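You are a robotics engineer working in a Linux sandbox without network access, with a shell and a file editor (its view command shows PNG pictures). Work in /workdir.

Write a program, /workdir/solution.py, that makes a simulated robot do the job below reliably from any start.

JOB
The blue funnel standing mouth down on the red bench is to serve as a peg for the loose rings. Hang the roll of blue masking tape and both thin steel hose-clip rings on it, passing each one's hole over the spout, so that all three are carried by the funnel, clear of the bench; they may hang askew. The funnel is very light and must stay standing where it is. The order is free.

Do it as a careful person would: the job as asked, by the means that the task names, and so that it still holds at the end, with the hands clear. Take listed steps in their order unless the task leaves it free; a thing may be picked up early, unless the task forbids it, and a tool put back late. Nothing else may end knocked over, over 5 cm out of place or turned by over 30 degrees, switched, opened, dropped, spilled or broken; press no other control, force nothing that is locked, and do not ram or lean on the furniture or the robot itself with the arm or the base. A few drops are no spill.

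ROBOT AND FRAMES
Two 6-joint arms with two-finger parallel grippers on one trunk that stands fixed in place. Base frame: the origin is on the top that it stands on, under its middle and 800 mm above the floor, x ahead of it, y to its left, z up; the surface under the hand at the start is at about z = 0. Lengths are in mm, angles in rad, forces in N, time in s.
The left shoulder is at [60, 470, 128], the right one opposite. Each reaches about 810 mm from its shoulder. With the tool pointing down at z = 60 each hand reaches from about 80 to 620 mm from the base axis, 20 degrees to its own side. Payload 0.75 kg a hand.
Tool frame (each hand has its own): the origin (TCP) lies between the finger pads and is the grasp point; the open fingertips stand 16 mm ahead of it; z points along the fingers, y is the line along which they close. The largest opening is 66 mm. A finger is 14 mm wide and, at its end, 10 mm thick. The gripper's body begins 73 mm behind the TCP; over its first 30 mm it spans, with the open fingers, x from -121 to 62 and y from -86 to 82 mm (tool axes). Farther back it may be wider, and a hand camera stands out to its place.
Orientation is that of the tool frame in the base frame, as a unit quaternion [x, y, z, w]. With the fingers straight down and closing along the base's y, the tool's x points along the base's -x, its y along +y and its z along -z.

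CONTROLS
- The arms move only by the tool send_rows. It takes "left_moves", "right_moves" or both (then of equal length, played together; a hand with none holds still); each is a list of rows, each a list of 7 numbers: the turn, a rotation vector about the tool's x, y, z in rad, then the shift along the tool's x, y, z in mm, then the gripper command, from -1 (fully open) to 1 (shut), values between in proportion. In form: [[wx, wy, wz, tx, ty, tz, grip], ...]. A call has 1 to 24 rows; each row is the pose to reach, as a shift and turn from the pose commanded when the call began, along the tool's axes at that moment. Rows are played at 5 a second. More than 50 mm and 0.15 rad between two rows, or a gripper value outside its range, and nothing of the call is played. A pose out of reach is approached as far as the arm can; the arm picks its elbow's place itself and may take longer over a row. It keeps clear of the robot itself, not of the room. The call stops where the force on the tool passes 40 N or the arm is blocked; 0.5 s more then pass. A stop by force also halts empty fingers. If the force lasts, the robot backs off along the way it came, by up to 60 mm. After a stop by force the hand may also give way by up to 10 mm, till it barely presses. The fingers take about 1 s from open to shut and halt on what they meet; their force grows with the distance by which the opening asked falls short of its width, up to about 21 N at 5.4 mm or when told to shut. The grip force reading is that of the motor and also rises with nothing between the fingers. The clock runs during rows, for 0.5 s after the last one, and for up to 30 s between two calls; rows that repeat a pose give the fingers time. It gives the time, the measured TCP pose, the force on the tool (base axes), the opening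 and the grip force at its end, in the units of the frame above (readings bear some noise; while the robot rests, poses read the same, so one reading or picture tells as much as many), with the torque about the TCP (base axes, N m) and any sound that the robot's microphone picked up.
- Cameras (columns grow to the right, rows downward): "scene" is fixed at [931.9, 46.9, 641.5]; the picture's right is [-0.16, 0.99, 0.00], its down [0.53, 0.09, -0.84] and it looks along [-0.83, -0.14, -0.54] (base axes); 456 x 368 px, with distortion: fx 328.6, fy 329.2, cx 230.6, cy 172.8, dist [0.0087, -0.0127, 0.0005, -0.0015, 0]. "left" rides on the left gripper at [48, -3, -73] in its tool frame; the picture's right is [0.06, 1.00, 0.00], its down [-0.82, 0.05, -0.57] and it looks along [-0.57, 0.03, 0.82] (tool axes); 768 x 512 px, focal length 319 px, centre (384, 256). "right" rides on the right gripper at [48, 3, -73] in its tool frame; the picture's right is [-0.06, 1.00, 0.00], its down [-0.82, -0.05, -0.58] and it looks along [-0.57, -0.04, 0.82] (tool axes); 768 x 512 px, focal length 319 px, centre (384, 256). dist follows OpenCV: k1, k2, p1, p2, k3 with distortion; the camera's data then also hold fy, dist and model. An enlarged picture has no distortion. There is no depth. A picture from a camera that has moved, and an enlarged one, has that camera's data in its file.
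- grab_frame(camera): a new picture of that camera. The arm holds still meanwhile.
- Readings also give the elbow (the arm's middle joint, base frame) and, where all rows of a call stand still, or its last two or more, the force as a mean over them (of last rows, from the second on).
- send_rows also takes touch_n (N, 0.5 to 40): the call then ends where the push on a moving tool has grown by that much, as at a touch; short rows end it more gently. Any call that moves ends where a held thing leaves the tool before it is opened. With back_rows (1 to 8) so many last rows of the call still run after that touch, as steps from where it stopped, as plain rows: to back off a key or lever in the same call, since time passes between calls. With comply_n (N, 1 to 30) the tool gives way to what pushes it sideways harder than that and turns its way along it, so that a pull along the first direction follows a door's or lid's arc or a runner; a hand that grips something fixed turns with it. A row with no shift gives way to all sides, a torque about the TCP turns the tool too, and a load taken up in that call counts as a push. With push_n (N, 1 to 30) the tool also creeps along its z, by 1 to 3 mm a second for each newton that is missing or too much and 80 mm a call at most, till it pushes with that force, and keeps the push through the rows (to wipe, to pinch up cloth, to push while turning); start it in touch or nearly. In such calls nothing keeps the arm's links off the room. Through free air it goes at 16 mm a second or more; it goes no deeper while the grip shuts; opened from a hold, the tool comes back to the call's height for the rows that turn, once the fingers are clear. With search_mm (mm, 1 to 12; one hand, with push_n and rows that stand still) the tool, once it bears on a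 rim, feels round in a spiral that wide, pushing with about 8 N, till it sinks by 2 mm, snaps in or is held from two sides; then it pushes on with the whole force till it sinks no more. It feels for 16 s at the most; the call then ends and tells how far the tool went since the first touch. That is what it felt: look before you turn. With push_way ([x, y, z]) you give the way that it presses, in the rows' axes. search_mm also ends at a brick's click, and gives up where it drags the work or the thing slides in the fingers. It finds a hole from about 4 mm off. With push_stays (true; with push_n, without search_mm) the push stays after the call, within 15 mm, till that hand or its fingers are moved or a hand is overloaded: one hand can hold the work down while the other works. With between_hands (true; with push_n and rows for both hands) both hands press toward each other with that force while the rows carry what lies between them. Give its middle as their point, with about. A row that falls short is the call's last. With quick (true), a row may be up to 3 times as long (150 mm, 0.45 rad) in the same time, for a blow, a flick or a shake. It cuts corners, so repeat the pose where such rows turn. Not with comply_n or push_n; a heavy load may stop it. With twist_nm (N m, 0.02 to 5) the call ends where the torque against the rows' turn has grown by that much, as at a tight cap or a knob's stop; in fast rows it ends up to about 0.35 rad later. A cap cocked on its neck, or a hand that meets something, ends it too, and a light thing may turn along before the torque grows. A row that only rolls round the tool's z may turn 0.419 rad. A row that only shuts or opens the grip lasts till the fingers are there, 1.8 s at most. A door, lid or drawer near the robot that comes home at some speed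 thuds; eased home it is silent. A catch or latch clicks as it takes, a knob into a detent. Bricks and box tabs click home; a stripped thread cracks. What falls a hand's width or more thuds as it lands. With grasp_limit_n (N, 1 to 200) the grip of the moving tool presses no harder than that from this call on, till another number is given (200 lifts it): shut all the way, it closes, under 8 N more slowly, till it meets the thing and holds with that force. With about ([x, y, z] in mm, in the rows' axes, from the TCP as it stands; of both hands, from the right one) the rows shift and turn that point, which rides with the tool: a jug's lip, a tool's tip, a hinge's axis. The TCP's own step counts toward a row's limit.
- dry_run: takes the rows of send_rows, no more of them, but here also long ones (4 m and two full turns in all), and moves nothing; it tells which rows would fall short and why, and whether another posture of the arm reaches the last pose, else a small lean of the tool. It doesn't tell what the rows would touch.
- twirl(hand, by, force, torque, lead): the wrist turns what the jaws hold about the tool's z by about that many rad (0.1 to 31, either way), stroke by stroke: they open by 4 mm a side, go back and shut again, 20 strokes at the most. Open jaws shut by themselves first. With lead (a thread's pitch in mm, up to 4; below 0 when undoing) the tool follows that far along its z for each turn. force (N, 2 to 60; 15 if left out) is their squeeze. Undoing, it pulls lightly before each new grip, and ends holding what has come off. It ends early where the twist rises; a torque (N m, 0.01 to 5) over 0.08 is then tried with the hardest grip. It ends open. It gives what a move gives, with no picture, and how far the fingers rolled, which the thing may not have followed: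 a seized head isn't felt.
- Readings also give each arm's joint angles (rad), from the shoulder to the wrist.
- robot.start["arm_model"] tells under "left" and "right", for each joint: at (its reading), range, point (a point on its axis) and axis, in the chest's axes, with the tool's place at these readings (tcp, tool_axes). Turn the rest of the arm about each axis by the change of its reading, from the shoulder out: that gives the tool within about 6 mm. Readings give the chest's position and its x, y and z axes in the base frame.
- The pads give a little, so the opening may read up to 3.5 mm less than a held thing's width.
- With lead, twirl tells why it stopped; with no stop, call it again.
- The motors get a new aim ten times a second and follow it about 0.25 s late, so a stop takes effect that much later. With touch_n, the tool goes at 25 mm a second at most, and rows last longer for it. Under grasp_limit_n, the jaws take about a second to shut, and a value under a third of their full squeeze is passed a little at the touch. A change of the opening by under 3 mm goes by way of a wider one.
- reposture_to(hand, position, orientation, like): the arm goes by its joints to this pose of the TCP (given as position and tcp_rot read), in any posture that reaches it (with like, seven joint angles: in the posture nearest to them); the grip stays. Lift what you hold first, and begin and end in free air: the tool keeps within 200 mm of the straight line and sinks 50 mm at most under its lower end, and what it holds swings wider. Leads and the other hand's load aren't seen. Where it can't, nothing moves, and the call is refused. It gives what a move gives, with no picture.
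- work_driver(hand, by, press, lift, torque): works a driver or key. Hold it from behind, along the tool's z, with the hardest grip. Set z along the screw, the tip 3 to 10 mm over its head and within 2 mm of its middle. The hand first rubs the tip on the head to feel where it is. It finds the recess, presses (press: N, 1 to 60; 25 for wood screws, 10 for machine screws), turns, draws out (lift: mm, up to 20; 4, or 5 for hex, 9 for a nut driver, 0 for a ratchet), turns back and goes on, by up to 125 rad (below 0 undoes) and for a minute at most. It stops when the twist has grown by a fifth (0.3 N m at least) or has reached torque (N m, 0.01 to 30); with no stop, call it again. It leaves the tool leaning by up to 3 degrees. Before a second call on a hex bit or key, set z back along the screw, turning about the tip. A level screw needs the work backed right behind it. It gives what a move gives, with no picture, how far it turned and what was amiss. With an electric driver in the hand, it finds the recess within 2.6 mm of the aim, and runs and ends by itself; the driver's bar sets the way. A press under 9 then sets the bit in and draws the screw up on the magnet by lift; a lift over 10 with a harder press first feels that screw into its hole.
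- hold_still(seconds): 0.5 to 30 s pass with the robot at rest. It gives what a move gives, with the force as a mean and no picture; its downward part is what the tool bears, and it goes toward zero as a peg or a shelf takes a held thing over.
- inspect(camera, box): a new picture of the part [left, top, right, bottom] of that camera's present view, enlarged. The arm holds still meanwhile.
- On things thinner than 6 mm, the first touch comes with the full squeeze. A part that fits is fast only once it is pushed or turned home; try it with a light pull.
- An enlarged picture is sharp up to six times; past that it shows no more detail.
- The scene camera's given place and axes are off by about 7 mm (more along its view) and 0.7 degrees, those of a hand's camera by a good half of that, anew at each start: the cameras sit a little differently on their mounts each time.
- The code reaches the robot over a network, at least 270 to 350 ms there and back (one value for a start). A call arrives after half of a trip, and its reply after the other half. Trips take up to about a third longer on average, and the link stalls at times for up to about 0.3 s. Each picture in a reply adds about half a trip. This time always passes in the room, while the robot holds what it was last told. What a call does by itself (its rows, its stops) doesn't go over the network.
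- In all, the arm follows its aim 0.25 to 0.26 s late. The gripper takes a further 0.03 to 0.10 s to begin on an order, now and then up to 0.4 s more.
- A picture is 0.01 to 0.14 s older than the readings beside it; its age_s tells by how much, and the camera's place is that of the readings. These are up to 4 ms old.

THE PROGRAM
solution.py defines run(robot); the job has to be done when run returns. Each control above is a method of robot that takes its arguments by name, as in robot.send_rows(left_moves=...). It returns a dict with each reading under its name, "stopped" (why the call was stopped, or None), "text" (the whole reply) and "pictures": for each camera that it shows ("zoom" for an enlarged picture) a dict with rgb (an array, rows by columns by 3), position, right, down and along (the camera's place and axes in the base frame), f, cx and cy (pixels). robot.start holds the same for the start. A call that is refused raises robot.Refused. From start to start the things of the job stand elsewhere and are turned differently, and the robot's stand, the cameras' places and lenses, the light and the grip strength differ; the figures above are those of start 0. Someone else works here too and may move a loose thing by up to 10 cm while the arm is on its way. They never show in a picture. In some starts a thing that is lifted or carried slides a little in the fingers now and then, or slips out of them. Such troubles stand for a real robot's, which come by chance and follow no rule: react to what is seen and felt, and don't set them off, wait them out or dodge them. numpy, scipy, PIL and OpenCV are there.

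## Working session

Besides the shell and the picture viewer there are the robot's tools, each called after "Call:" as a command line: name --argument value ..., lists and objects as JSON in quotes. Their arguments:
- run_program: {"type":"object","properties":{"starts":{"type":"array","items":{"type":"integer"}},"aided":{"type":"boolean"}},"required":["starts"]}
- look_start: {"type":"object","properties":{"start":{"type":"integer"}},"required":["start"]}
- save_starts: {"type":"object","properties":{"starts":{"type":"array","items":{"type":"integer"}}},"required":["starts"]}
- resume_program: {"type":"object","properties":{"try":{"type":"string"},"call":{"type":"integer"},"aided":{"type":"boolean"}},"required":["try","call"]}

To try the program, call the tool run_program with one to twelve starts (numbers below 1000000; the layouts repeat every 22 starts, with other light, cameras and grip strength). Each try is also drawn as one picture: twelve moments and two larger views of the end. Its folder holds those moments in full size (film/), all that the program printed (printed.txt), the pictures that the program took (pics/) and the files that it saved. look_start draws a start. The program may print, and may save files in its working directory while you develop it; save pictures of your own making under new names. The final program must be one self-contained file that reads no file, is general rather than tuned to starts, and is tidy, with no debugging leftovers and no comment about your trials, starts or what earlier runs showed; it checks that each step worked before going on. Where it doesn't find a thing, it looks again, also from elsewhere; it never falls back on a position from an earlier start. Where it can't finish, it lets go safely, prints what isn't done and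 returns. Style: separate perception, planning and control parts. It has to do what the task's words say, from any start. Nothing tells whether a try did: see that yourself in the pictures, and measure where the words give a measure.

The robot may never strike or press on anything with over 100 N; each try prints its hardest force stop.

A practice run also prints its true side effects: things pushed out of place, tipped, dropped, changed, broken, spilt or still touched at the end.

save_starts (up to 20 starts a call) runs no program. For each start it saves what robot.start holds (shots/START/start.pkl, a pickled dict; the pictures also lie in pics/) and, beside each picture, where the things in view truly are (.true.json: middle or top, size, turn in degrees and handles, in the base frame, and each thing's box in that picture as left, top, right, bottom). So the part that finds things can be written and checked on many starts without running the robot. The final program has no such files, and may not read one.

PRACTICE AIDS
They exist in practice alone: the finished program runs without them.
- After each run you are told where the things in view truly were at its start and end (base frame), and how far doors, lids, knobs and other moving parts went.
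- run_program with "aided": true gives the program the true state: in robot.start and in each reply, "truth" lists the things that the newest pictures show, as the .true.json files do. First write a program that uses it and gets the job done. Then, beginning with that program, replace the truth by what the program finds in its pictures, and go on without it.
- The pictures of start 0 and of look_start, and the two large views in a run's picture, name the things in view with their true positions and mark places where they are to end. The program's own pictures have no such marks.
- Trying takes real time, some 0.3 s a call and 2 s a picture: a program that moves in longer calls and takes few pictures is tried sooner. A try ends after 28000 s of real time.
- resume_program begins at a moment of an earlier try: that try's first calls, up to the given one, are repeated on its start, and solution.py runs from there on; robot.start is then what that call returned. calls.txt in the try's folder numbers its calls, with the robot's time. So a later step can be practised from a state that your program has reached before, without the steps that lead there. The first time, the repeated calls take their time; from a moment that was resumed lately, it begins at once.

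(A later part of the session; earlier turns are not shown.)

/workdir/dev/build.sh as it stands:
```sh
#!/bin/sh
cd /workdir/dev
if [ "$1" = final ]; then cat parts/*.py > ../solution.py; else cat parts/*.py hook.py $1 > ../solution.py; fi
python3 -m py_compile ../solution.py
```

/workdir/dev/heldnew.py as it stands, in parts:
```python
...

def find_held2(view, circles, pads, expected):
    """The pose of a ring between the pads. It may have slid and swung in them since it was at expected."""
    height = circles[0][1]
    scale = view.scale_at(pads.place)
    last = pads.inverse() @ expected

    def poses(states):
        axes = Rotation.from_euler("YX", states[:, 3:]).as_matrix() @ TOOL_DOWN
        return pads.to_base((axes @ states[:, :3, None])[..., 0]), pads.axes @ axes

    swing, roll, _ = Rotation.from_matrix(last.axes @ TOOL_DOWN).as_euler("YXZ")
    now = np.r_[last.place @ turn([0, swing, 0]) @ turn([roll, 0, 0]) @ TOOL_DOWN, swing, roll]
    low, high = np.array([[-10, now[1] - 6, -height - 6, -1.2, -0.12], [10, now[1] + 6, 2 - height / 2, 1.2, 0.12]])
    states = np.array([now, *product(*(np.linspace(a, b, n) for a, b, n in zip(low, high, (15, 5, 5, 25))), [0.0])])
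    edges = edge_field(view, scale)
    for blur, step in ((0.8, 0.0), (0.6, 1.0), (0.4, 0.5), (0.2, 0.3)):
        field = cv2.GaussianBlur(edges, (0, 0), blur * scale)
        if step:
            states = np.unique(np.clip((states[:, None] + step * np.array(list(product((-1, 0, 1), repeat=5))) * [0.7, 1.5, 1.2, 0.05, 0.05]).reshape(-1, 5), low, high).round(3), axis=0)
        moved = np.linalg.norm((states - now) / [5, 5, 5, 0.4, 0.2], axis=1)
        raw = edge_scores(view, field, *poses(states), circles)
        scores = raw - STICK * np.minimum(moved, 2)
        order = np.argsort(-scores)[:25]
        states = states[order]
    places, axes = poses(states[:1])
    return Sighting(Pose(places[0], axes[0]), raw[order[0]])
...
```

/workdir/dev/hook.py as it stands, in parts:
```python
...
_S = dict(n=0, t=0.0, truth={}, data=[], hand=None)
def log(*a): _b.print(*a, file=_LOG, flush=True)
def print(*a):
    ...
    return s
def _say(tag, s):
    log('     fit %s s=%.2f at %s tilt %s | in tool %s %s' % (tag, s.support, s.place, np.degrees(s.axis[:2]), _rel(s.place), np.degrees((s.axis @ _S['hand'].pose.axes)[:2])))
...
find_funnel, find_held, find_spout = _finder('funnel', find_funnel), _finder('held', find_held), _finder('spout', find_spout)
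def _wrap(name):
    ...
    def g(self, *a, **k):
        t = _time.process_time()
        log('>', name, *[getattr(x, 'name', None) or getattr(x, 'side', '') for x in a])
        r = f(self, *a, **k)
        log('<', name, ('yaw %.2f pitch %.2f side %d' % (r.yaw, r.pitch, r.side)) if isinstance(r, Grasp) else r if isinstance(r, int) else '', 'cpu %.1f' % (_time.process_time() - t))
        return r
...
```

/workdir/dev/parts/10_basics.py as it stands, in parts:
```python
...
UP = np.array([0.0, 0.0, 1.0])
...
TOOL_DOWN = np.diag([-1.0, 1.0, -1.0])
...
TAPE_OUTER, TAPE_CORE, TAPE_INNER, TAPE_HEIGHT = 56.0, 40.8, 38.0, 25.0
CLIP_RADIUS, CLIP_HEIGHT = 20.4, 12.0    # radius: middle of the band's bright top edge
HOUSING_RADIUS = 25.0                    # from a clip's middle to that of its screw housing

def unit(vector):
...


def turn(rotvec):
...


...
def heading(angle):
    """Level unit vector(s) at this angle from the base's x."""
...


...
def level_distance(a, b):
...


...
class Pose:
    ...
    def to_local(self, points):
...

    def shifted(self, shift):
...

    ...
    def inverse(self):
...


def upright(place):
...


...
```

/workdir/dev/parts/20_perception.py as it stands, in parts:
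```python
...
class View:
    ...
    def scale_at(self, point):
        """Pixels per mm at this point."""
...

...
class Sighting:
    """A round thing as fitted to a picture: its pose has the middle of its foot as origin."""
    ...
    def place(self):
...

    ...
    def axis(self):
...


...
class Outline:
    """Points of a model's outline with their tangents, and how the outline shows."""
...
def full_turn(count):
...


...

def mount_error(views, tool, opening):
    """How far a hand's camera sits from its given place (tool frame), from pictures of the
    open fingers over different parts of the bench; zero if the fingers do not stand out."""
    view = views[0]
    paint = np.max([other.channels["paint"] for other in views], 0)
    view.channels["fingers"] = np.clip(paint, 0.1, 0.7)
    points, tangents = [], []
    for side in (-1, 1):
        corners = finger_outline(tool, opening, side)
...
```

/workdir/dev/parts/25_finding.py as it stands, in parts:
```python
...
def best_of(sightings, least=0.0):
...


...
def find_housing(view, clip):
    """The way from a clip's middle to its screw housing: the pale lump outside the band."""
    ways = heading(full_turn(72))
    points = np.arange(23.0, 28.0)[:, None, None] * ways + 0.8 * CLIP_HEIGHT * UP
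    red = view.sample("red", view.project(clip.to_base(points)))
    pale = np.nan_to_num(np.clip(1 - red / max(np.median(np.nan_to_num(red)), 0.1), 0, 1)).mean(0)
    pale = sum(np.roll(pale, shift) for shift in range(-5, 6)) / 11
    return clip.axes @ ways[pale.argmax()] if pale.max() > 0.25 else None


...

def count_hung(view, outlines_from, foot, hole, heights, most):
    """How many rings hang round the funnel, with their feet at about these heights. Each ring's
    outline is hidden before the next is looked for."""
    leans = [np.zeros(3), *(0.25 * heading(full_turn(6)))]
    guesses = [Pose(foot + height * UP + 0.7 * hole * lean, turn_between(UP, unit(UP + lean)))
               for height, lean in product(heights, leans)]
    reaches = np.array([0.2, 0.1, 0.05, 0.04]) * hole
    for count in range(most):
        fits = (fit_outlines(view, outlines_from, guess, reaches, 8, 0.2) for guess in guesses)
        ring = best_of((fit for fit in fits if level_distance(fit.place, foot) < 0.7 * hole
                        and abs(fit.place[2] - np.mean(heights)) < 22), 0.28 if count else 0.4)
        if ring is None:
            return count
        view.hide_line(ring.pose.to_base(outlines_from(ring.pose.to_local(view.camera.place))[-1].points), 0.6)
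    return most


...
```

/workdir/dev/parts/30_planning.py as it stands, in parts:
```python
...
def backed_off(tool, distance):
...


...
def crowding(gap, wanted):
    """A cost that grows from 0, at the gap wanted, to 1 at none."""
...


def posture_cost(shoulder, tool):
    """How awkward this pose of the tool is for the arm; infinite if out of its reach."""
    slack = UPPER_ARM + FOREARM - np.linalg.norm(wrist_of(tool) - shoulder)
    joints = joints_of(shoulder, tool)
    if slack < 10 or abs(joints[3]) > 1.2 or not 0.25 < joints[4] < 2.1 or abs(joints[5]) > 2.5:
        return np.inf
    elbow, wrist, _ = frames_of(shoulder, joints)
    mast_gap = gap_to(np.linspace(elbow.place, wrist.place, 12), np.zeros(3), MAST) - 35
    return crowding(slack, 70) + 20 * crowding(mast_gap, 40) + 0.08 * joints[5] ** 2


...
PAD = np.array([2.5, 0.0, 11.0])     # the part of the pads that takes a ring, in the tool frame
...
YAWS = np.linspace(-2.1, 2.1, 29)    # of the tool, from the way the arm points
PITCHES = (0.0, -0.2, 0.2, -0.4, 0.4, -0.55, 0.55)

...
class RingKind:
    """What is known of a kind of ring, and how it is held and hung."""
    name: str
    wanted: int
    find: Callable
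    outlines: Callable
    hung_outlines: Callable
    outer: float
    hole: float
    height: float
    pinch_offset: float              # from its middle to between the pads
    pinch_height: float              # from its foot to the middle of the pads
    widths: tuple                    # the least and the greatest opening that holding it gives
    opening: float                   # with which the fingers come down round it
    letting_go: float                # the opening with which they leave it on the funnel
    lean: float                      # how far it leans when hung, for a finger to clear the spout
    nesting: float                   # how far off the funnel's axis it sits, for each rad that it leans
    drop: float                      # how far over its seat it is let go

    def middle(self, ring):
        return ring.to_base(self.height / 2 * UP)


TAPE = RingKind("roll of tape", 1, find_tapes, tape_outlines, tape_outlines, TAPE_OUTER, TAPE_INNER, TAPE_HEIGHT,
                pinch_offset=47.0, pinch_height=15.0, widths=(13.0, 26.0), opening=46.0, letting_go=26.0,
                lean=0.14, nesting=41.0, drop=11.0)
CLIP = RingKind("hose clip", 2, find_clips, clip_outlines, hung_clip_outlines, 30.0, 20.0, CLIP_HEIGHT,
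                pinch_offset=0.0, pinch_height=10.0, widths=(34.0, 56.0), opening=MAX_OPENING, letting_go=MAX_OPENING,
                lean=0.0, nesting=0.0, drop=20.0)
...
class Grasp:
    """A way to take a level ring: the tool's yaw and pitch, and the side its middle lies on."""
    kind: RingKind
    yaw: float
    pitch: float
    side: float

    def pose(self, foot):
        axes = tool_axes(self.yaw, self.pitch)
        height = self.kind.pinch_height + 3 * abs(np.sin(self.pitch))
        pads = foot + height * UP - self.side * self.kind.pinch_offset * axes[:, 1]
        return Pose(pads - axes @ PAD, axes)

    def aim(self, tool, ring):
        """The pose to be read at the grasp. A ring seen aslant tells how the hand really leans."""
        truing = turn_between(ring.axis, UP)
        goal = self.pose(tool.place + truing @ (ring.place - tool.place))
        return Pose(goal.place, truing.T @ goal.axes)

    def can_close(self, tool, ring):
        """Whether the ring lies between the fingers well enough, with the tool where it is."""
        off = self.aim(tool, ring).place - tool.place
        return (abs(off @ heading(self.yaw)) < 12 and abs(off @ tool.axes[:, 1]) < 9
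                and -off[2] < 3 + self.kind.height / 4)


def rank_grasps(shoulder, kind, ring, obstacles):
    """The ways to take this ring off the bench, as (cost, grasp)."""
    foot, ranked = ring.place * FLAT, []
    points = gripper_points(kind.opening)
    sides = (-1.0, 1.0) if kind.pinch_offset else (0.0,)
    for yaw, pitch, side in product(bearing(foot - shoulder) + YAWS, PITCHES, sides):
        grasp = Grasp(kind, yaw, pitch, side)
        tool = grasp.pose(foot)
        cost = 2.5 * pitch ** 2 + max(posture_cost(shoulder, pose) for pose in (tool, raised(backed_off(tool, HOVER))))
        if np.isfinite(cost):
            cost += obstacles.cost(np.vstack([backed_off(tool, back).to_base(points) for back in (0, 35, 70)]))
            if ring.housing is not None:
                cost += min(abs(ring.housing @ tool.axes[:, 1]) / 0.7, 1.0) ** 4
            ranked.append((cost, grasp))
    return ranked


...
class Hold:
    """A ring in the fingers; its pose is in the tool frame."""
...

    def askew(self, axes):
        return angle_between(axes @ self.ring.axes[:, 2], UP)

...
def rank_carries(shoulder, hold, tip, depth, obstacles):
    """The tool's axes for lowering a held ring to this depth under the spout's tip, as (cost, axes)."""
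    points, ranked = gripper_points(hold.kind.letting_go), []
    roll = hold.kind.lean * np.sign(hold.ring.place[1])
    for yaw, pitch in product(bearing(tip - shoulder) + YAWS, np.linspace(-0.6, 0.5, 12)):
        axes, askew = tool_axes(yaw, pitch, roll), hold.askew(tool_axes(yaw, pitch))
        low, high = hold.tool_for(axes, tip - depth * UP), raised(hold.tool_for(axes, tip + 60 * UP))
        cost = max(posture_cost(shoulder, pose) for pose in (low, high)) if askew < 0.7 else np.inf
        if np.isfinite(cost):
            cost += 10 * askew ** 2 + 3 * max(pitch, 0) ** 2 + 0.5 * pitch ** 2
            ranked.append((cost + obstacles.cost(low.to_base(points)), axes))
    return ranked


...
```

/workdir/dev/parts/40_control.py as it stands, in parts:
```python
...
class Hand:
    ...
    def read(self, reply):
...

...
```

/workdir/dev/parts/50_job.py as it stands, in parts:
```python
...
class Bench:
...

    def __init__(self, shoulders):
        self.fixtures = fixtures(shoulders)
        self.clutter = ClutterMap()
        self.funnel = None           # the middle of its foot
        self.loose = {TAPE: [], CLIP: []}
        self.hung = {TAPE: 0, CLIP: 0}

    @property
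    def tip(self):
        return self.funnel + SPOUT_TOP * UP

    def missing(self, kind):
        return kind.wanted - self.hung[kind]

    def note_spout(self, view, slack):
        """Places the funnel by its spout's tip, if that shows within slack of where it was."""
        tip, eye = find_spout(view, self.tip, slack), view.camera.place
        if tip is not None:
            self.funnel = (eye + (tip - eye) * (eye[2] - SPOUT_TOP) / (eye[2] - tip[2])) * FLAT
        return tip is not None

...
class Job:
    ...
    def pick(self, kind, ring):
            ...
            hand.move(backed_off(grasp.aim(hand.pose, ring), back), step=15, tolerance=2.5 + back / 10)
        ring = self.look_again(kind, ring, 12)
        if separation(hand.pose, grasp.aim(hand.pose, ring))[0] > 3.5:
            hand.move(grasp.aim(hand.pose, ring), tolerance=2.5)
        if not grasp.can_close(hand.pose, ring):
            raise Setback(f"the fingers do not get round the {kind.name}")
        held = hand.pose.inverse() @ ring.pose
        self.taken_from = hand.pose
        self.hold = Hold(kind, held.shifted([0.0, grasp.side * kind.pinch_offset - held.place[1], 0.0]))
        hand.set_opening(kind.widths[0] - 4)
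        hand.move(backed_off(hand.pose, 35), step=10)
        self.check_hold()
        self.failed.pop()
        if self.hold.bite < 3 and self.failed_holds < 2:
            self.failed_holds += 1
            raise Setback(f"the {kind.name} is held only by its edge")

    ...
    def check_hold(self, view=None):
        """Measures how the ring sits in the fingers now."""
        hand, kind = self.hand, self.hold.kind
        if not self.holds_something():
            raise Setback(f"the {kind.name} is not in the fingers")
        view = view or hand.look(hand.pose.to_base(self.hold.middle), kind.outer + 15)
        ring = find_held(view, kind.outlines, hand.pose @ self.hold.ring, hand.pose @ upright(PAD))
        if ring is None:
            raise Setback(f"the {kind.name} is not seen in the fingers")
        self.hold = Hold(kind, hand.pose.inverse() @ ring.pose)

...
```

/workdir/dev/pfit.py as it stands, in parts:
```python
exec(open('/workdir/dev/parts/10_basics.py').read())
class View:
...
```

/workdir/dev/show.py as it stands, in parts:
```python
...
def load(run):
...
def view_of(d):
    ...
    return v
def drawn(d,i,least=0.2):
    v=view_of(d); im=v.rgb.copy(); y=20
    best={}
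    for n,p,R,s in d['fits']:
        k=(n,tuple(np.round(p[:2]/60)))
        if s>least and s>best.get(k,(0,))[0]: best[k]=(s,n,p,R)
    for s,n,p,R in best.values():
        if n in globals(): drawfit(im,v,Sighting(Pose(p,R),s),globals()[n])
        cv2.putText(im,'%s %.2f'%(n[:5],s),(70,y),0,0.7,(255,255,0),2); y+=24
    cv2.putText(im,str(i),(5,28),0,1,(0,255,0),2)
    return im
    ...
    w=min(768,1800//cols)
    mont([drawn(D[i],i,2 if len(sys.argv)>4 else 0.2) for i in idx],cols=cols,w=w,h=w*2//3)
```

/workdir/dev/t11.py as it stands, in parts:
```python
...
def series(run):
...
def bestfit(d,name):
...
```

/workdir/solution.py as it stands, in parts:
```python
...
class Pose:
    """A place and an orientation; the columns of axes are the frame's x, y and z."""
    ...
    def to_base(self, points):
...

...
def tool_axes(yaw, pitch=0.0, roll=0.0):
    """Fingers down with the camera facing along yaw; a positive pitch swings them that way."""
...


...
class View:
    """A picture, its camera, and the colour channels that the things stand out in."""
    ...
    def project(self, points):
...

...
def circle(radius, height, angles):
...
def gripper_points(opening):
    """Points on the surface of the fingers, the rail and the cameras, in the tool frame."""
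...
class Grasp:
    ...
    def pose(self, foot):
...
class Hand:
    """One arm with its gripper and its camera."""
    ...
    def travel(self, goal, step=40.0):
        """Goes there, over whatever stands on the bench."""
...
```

View /workdir/m0.png

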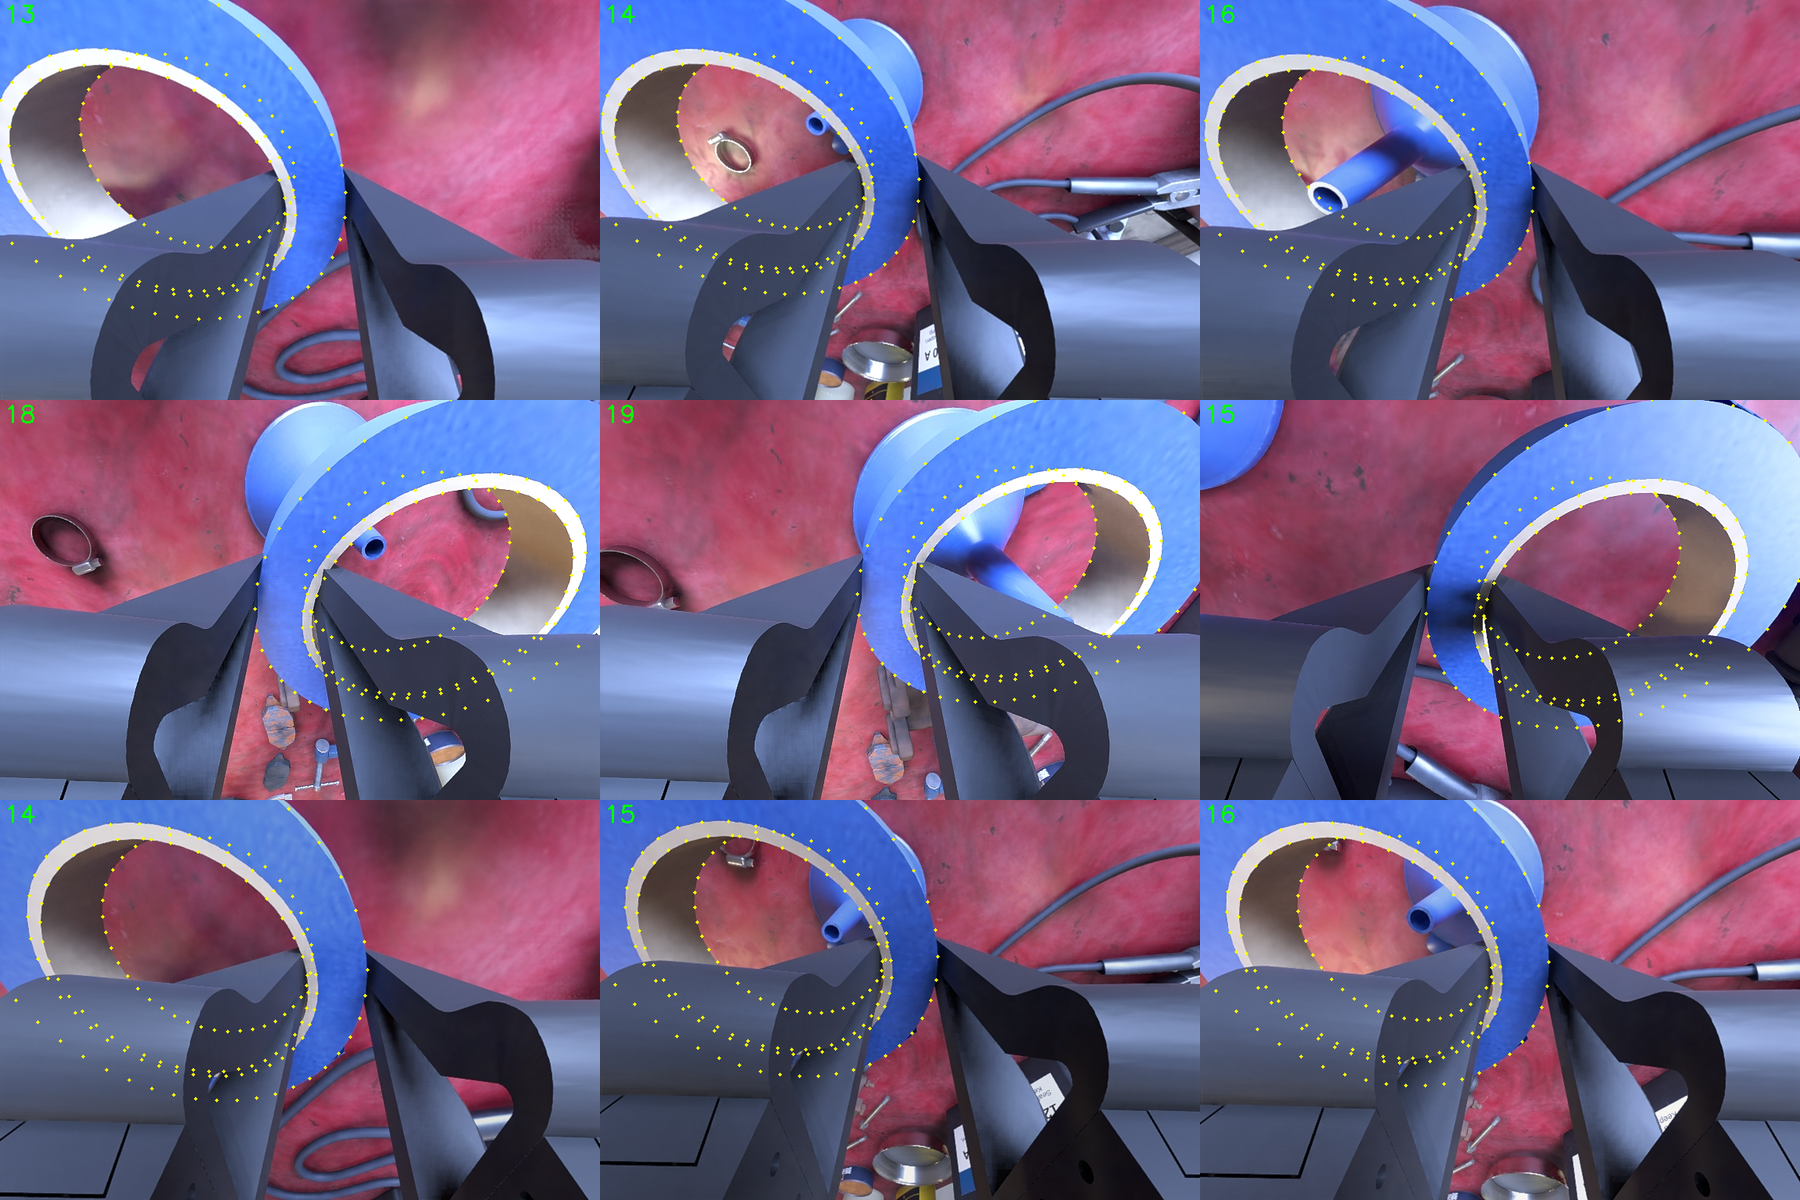

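```bash
cd /workdir/dev; cat > exp_side.py <<'EOF'

def run(robot):
    h = Hand(robot, 'left')
    for i, (yaw, pitch) in enumerate([(-1.4, -0.68)]):
        axes = tool_axes(yaw, pitch)
        h.travel(Pose(np.array([330.0, 330.0, 260.0]), axes))
        box = [280, 0, 456, 142]
        pic = robot.inspect(camera='scene', box=box)['pictures']['zoom']
        v = View(pic); im = pic['rgb'].copy()
        for u in v.project(h.pose.to_base(gripper_points(66))): cv2.circle(im, tuple(u.round().astype(int)), 2, (255, 255, 0), -1)
        cv2.imwrite(f'side{i}.png', im[..., ::-1])
        h.travel(Pose(np.array([330.0, 200.0, 230.0]), axes))
        pic = robot.inspect(camera='scene', box=[220, 20, 420, 180])['pictures']['zoom']
        v = View(pic); im = pic['rgb'].copy()
        for u in v.project(h.pose.to_base(gripper_points(66))): cv2.circle(im, tuple(u.round().astype(int)), 2, (255, 255, 0), -1)
        cv2.imwrite(f'side{i}b.png', im[..., ::-1])
EOF
cat parts/*.py exp_side.py > ../solution.py
```

```text
(no output)
```

Call:
run_program --starts '[21]' --aided true

```text
start 21: the program ran to its end; ended at 9 s after 4 calls; force stops 0; side effects: none; picture: runs/019_start21/film.png
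truly, at the start (base frame, mm): masking tape middle [271.0, 427.0, 13.0], turned -164.0 degrees; funnel middle [206.0, 249.0, 63.0], turned 33.0 degrees; hose clip middle [24.0, 163.0, 6.0], turned 140.0 degrees; hose clip middle [60.0, 370.0, 6.0], turned -73.0 degrees; pink shop rag middle [404.0, -405.0, 14.0]; wire brush middle [305.0, -515.0, 20.0], turned -86.0 degrees; parts scale tare button middle [489.0, -555.0, 19.0], slid to -0.0 (shut 0.0, open 2.0); grease brush middle [410.0, -610.0, 5.0], turned -82.0 degrees; parts scale middle [575.0, -500.0, 9.0], turned -90.0 degrees; vernier gauge middle [207.0, -501.0, 3.0], turned -87.0 degrees; vernier slider middle [213.0, -455.0, 4.0], slid to 30.0 (shut 0.0, open 150.0); measuring jug middle [605.0, -325.0, 73.0], turned -20.0 degrees; C-clamp screw middle [278.0, -277.0, 13.0], turned to 0.0 degrees (shut 0.0, open 16920.0); tin of brake grease middle [515.0, -230.0, 15.0], turned -80.0 degrees; black worn brake pad middle [195.0, -280.0, 5.0], turned -97.0 degrees; C-clamp foot middle [274.0, -171.0, 13.0], slid to 0.0 (shut 0.0, open 118.0)
truly, at the end (base frame, mm): masking tape middle [271.0, 427.0, 13.0], turned -164.0 degrees; funnel middle [206.0, 249.0, 63.0], turned 33.0 degrees; hose clip middle [24.0, 163.0, 6.0], turned 140.0 degrees; hose clip middle [60.0, 370.0, 6.0], turned -73.0 degrees; pink shop rag middle [404.0, -405.0, 14.0]; wire brush middle [305.0, -515.0, 20.0], turned -86.0 degrees; parts scale tare button middle [489.0, -555.0, 19.0], slid to -0.0 (shut 0.0, open 2.0); old rusty brake caliper left sleeve middle [293.0, 118.0, 35.0], slid to 0.0 (shut 0.0, open 58.0); old rusty brake caliper bleed screw middle [342.0, 97.0, 39.0], turned to 0.0 degrees (shut 0.0, open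 90.0); grease brush middle [410.0, -610.0, 5.0], turned -82.0 degrees; old rusty brake caliper piston middle [273.0, 66.0, 37.0], slid to 8.4 (shut 0.0, open 16.0); parts scale middle [575.0, -500.0, 9.0], turned -90.0 degrees; vernier gauge middle [207.0, -501.0, 3.0], turned -87.0 degrees; old rusty brake caliper middle [274.0, 66.0, 36.0], turned -83.0 degrees; vernier slider middle [213.0, -455.0, 4.0], slid to 30.0 (shut 0.0, open 150.0); measuring jug middle [605.0, -325.0, 73.0], turned -20.0 degrees
truly, parts that move: parts scale tare button slides from 0 (shut) to 2 (open) mm: -0 at the start, -0 to -0 on the way, -0 at the end; vernier slider slides from 0 (shut) to 150 (open) mm: 30 at the start, 30 to 30 on the way, 30 at the end; C-clamp screw turns from 0 (shut) to 16920 (open) degrees: 0 at the start, 0 to 0 on the way, 0 at the end; C-clamp foot slides from 0 (shut) to 118 (open) mm: 0 at the start, 0 to 0 on the way, 0 at the end; old rusty brake caliper left sleeve slides from 0 (shut) to 58 (open) mm: 0 at the start, 0 to 0 on the way, 0 at the end; old rusty brake caliper bleed screw turns from 0 (shut) to 90 (open) degrees: 0 at the start, 0 to 0 on the way, 0 at the end; old rusty brake caliper piston slides from 0 (shut) to 16 (open) mm: 8.4 at the start, 8.4 to 8.4 on the way, 8.4 at the end
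```

View /workdir/runs/019_start21/side0b.png

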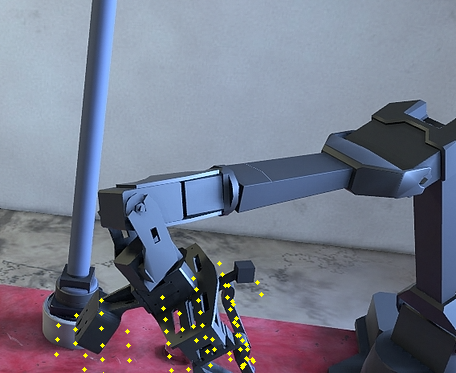

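```bash
cd /workdir/dev; for r in 017_start1 017_start5 017_start13; do echo == $r; grep -E "truth hose|PRINT|^> pick|look [0-9]+ zoom|fit clip" ../runs/$r/log.txt | grep -B6 -A3 "not where it was" | cut -c1-110 | sed 's/  */ /g'; done
```

```text
== 017_start1
 #53 look 21 zoom
 fit clip s=0.94 at [ 9.5 232.5 -2.9] tilt [3.5 2. ] | in tool [ -4.8 -2.6 132.5] [7.1 1.5]
 #56 look 22 zoom
 fit clip s=0.94 at [ 9.9 233.3 -2.9] tilt [-1.5 -0.8] | in tool [ 6.1 -0.5 132.6] [16.4 -2.3]
 truth hose clip [-45. 297. 6.] t0 [169. 420. 6.] t0
 #58 look 23 zoom
PRINT Trying again: the hose clip is not where it was.
> pick hose clip 
 #103 look 25 zoom
 fit clip s=0.66 at [165.6 422.2 0.3] tilt [-0.5 1.7] | in tool [ -7.4 0.6 130.2] [29.8 1. ]
== 017_start5
 #66 look 28 zoom
 fit clip s=0.88 at [ 97.8 -110.9 -3.7] tilt [ 0.6 -7.2] | in tool [-31.5 -9.7 126.9] [13.4 7.5]
 #69 look 29 zoom
 fit clip s=0.89 at [ 102.9 -107.6 1.6] tilt [ 2.9 -6.9] | in tool [ 2.1 -19.3 124.1] [ 2.7 -0.4]
 truth hose clip [156. -49. 6.] t0 [ 86. 186. 6.] t0
 #71 look 30 zoom
PRINT Trying again: the hose clip is not where it was.
> pick hose clip 
 #79 look 32 zoom
 fit clip s=0.98 at [ 98.3 187.7 -0.6] tilt [ 1.1 -1.3] | in tool [ -7. -6.2 134.7] [-13.2 -1.2]
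--
 truth hose clip [156. -49. 6.] t0 [211. 91. 85.] t2
 truth hose clip [156. -49. 6.] t0 [208. 93. 65.] t17
 #109 look 42 zoom
> pick hose clip 
 #114 look 44 zoom
 fit clip s=0.99 at [131.6 -31.4 1.2] tilt [ 2. -6.2] | in tool [ 7.8 86.2 128.9] [-5.8 -3.9]
PRINT Trying again: the hose clip is not where it was.
 fit clip s=0.93 at [126.9 -26.1 2.9] tilt [ 3. -6.3] | in tool [ 16.9 91.7 197.1] [-7.2 -4.2]
> pick hose clip 
 #122 look 47 zoom
== 017_start13
 fit clip s=0.88 at [63. 49.6 5.6] tilt [1. 5.5] | in tool [ 0.3 -9.5 125.1] [7.6 4.3]
 #56 look 21 zoom
 fit clip s=0.89 at [66.7 49.4 8.4] tilt [-3.1 4.1] | in tool [ 8. -13.3 124.9] [14.9 1.7]
 truth hose clip [44. 93. 6.] t0 [ 30. 281. 6.] t0
 truth hose clip [ 20. 113. 6.] t0 [ 30. 281. 6.] t0
 #58 look 22 zoom
PRINT Trying again: the hose clip is not where it was.
> pick hose clip 
 #66 look 24 zoom
 fit clip s=0.90 at [ 1.5 263.8 1.2] tilt [1.4 1.7] | in tool [ -1.6 -16.8 129.2] [2.1 0.9]
```

```bash
cd /workdir/dev; cp -r parts parts_017; python3 - <<'EOF'
import re
def sub(f, a, b, n=1):
    s = open(f).read(); assert s.count(a) >= 1, (f, a); open(f, 'w').write(s.replace(a, b) if n == 0 else s.replace(a, b, n))
B, P, F, L, J = ['parts/%s.py' % n for n in ('10_basics', '20_perception', '25_finding', '30_planning', '50_job')]
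sub(B, "CLIP_RADIUS, CLIP_HEIGHT = 20.4, 12.0    # radius: middle of the band's bright top edge", "CLIP_RADIUS, CLIP_HEIGHT = 20.4, 9.0     # of the band; the radius is that of its top edge's middle")
sub(B, "HOUSING_RADIUS = 25.0                    # from a clip's middle to that of its screw housing", "HOUSING_RADIUS, HOUSING_BULGE = 25.0, 10.0   # of the screw housing's middle; how far it stands out")
sub(F, "points = np.arange(23.0, 28.0)[:, None, None] * ways + 0.8 * CLIP_HEIGHT * UP", "points = (HOUSING_RADIUS + np.arange(-2, 3))[:, None, None] * ways + CLIP_HEIGHT * UP")
sub(P, '''def mount_error(views''', '''# ---- matching circles to edges of any colour --------------------------------

TAPE_CIRCLES = ((TAPE_OUTER, TAPE_HEIGHT), (TAPE_CORE, TAPE_HEIGHT), (TAPE_INNER, TAPE_HEIGHT), (TAPE_INNER, 0.0))
CLIP_CIRCLES = tuple(product((CLIP_RADIUS - 0.4, CLIP_RADIUS + 0.4), (CLIP_HEIGHT, 0.0)))


def edge_field(view, scale):
    """Per pixel, a vector at twice the angle that the edge there faces; it is longest on clear edges."""
    image = cv2.GaussianBlur(np.log(view.colours + 15), (0, 0), max(0.2 * scale, 0.6))
    slopes = (cv2.Sobel(image, -1, 1, 0) + 1j * cv2.Sobel(image, -1, 0, 1)) * scale / 8
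    size = (np.abs(slopes) ** 2).sum(2)
    field = (slopes ** 2).sum(2) / (cv2.GaussianBlur(size, (0, 0), 0.8 * scale) + size + 0.08 ** 2)
    return np.dstack([field.real, field.imag]) * view.channels["free"][..., None]


def posed_rings(frame, states):
    """Places and axes for states (x, y, z, swing, roll): turned about the frame's y and x, then shifted."""
    axes = frame.axes @ Rotation.from_euler("YX", states[:, 3:]).as_matrix()
    return frame.place + (axes @ states[:, :3, None])[..., 0], axes


def state_of(frame, ring):
    swing, roll, _ = Rotation.from_matrix(frame.axes.T @ ring.axes).as_euler("YXZ")
    return np.r_[frame.to_local(ring.place) @ turn([0, swing, 0]) @ turn([roll, 0, 0]), swing, roll]


def edge_scores(view, field, places, axes, circles):
    """For each of many poses of a ring, how well its circles run along edges."""
    points, tangents = (np.vstack(part) for part in zip(*(circle(*each, full_turn(36)) for each in circles)))
    here, ahead = (view.project(places[:, None] + local @ axes.swapaxes(1, 2))
                   for local in (points, points + tangents))
    facing = cv2.remap(field, here.astype(np.float32), None, cv2.INTER_LINEAR) @ [1, 1j]
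    return -(facing * (unit(ahead - here) @ [1, -1j]) ** 2).real.mean(1)


def fit_circles(view, circles, frame, states, penalty):
    """The ring whose circles lie best on edges, from among the states and within their bounds."""
    scale, bounds = view.scale_at(frame.place), (states.min(0), states.max(0))
    edges = edge_field(view, scale)
    steps = np.array(list(product((-1, 0, 1), repeat=5))) * [0.8, 1.2, 1.2, 0.05, 0.05]
    for blur, stride in ((0.8, 0.0), (0.6, 1.0), (0.4, 0.5), (0.2, 0.3)):
        if stride:
            states = np.unique(np.clip(np.vstack(states[:, None] + stride * steps), *bounds).round(3), axis=0)
        scores = edge_scores(view, cv2.GaussianBlur(edges, (0, 0), blur * scale), *posed_rings(frame, states), circles)
        best = np.argsort(penalty(states) - scores)[:25]
        states, scores = states[best], scores[best]
    places, axes = posed_rings(frame, states)
    return Sighting(Pose(places[0], axes[0]), scores[0])


# ---- the hand's own camera --------------------------------------------------

def mount_error(views''')
s = open(F).read()
a, b = s.index('def find_held'), s.index('def count_hung')
s = s[:a] + '''def find_held(view, circles, pinch, last):
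    """A ring in the fingers, which may have slid or swung since its last pose. The frame pinch lies
    on the ring's axis, level with the pads; the fingers close along its y and point down its z."""
    height, before = circles[0][1], state_of(pinch, last)
    states = np.array(list(product(np.linspace(-11, 11, 15), np.linspace(-6, 6, 5),
                                   np.linspace(-height - 6, 2 - height / 2, 5), np.linspace(-1.2, 1.2, 25), [0.0])))
    states = np.vstack([states, np.clip(before, states.min(0), states.max(0)) + np.outer((-0.1, 0, 0.1), np.eye(5)[4])])

    def penalty(others):
        return 0.015 * np.minimum(np.linalg.norm((others - before) / [5, 5, 5, 0.4, 0.2], axis=1), 2)

    return best_of([fit_circles(view, circles, pinch, states, penalty)], 0.1)


''' + s[b:]
open(F, 'w').write(s)
sub(L, "    outlines: Callable\n    hung_outlines: Callable\n", "    hung_outlines: Callable\n    circles: tuple\n")
sub(L, "find_tapes, tape_outlines, tape_outlines,", "find_tapes, tape_outlines, TAPE_CIRCLES,")
sub(L, "find_clips, clip_outlines, hung_clip_outlines,", "find_clips, hung_clip_outlines, CLIP_CIRCLES,")
sub(L, "pinch_offset=0.0, pinch_height=10.0", "pinch_offset=0.0, pinch_height=7.0")
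sub(L, "PITCHES = (0.0, -0.2, 0.2, -0.4, 0.4, -0.55, 0.55)", "PITCHES = (0.0, -0.2, 0.2, -0.4, 0.4, -0.55, 0.55, -0.68)")
sub(L, "np.linspace(-0.6, 0.5, 12)", "np.linspace(-0.7, 0.5, 13)")
sub(L, '''    return crowding(slack, 70) + 20 * crowding(mast_gap, 40) + 0.08 * joints[5] ** 2
''', '''    base_gap = level_distance(backed_off(tool, 46).place, shoulder) - 123   # the robot keeps its fingers out
    return crowding(slack, 70) + 20 * crowding(mast_gap, 40) + 6 * crowding(base_gap, 25) + 0.08 * joints[5] ** 2
''')
sub(L, '''    """A way to take a level ring: the tool's yaw and pitch, and the side its middle lies on."""''', '''    """A way to take a level ring: the tool's yaw and pitch, and how far along its y the middle lies."""''')
sub(L, "    side: float\n", "    offset: float\n")
sub(L, "self.side * self.kind.pinch_offset * axes[:, 1]", "self.offset * axes[:, 1]")
sub(L, '''        grasp = Grasp(kind, yaw, pitch, side)
''', '''        across = 0.0 if ring.housing is None else ring.housing @ heading(yaw + np.pi / 2)
        bulge = np.clip((abs(across) - 0.5) / 0.3, 0, 1) * np.sign(across) * HOUSING_BULGE
        grasp = Grasp(kind, yaw, pitch, side * kind.pinch_offset - bulge / 2)
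''')
sub(L, '''            if ring.housing is not None:
                cost += min(abs(ring.housing @ tool.axes[:, 1]) / 0.7, 1.0) ** 4
            ranked.append((cost, grasp))
''', '''            ranked.append((cost + min(abs(across) / 0.7, 1.0) ** 4, grasp))
''')
sub(L, '''    def askew(self, axes):''', '''    @property
    def pinch(self):
        """The frame, z up the fingers, where the line between the pads meets the ring's axis."""
        return Pose(PAD + [0.0, np.sign(self.ring.place[1]) * self.kind.pinch_offset, 0.0], TOOL_DOWN)

    def askew(self, axes):''')
sub(J, "grasp.side * kind.pinch_offset - held.place[1]", "grasp.offset - held.place[1]")
sub(J, "find_held(view, kind.outlines, hand.pose @ self.hold.ring, hand.pose @ upright(PAD))", "find_held(view, kind.circles, hand.pose @ self.hold.pinch, hand.pose @ self.hold.ring)")
sub('hook.py', "side %d' % (r.yaw, r.pitch, r.side)", "off %d' % (r.yaw, r.pitch, r.offset)")
sub('hook.py', "def _say(tag, s):", '''_fc = fit_circles
def fit_circles(view, circles, *a, **k):
    s = _fc(view, circles, *a, **k)
    if hasattr(view, 'index'): _S['data'][view.index]['fits'].append(('tape_circ' if circles[0][0] > 40 else 'clip_circ', s.pose.place, s.pose.axes, s.support))
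    return s
def _say(tag, s):''')
sub('show.py', "def drawn(d,i,least=0.2):", '''def tape_circ(eye): return [Outline(*circle(*c,full_turn(50)),{}) for c in TAPE_CIRCLES]
def clip_circ(eye): return [Outline(*circle(*c,full_turn(40)),{}) for c in CLIP_CIRCLES[:2]]
def drawn(d,i,least=0.15):''')
sub('show.py', "else 0.2)", "else 0.15)")
EOF
cat > t13.py <<'EOF'
from t11 import *
for run in sys.argv[1:]:
    D=load(run)
    for kind,n0,ns in series(run):
        K=CLIP if kind=='hose' else TAPE
        h=bestfit(D[n0],'clip_outlines' if kind=='hose' else 'tape_outlines'); h=h.shifted(h.axes[:,2]*3*(kind=='hose'))
        h=h.shifted([0,(0 if kind=='hose' else 47*np.sign(h.place[1]))-h.place[1],0]); s=''
        for n in ns:
            v=view_of(D[n]); t=time.time()
            r=find_held(v,K.circles,v.tool@Hold(K,h).pinch,v.tool@h); h=v.tool.inverse()@r.pose
            s+=' #%d %.2f[%d %d %d|%d %d]'%(n,r.support,*h.place.round(),*np.degrees(np.arcsin(h.axes[:2,2])).round())
        print(s,'%.1fs'%(time.time()-t))
EOF
python3 t13.py 017_start1 017_start21; ./build.sh
```

```text
 #15 0.25[-1 46 26|-1 1] #16 0.23[-1 46 26|-1 1] #17 0.23[-1 46 26|-1 1] #18 0.24[-1 46 26|-1 1] 1.5s
 #30 0.39[-3 3 17|38 2] #31 0.41[-8 3 18|66 -3] #32 0.41[-8 3 18|66 -3] #33 0.39[-8 3 18|66 -1] #34 0.37[-8 3 18|66 -1] 1.3s
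 #48 0.33[-3 0 17|34 3] #49 0.34[-4 0 17|34 2] #50 0.37[-4 0 20|38 6] #51 0.30[-7 -2 20|38 5] 1.8s
 #15 0.26[3 46 28|0 0] #16 0.24[3 46 28|0 1] #17 0.24[3 46 28|0 1] #18 0.24[3 46 29|0 0] 1.5s
 #36 0.32[4 0 18|-11 0] #37 0.31[4 0 19|-11 -1] #38 0.33[4 0 19|-11 -1] #39 0.33[3 0 18|-1 0] 2.2s
```

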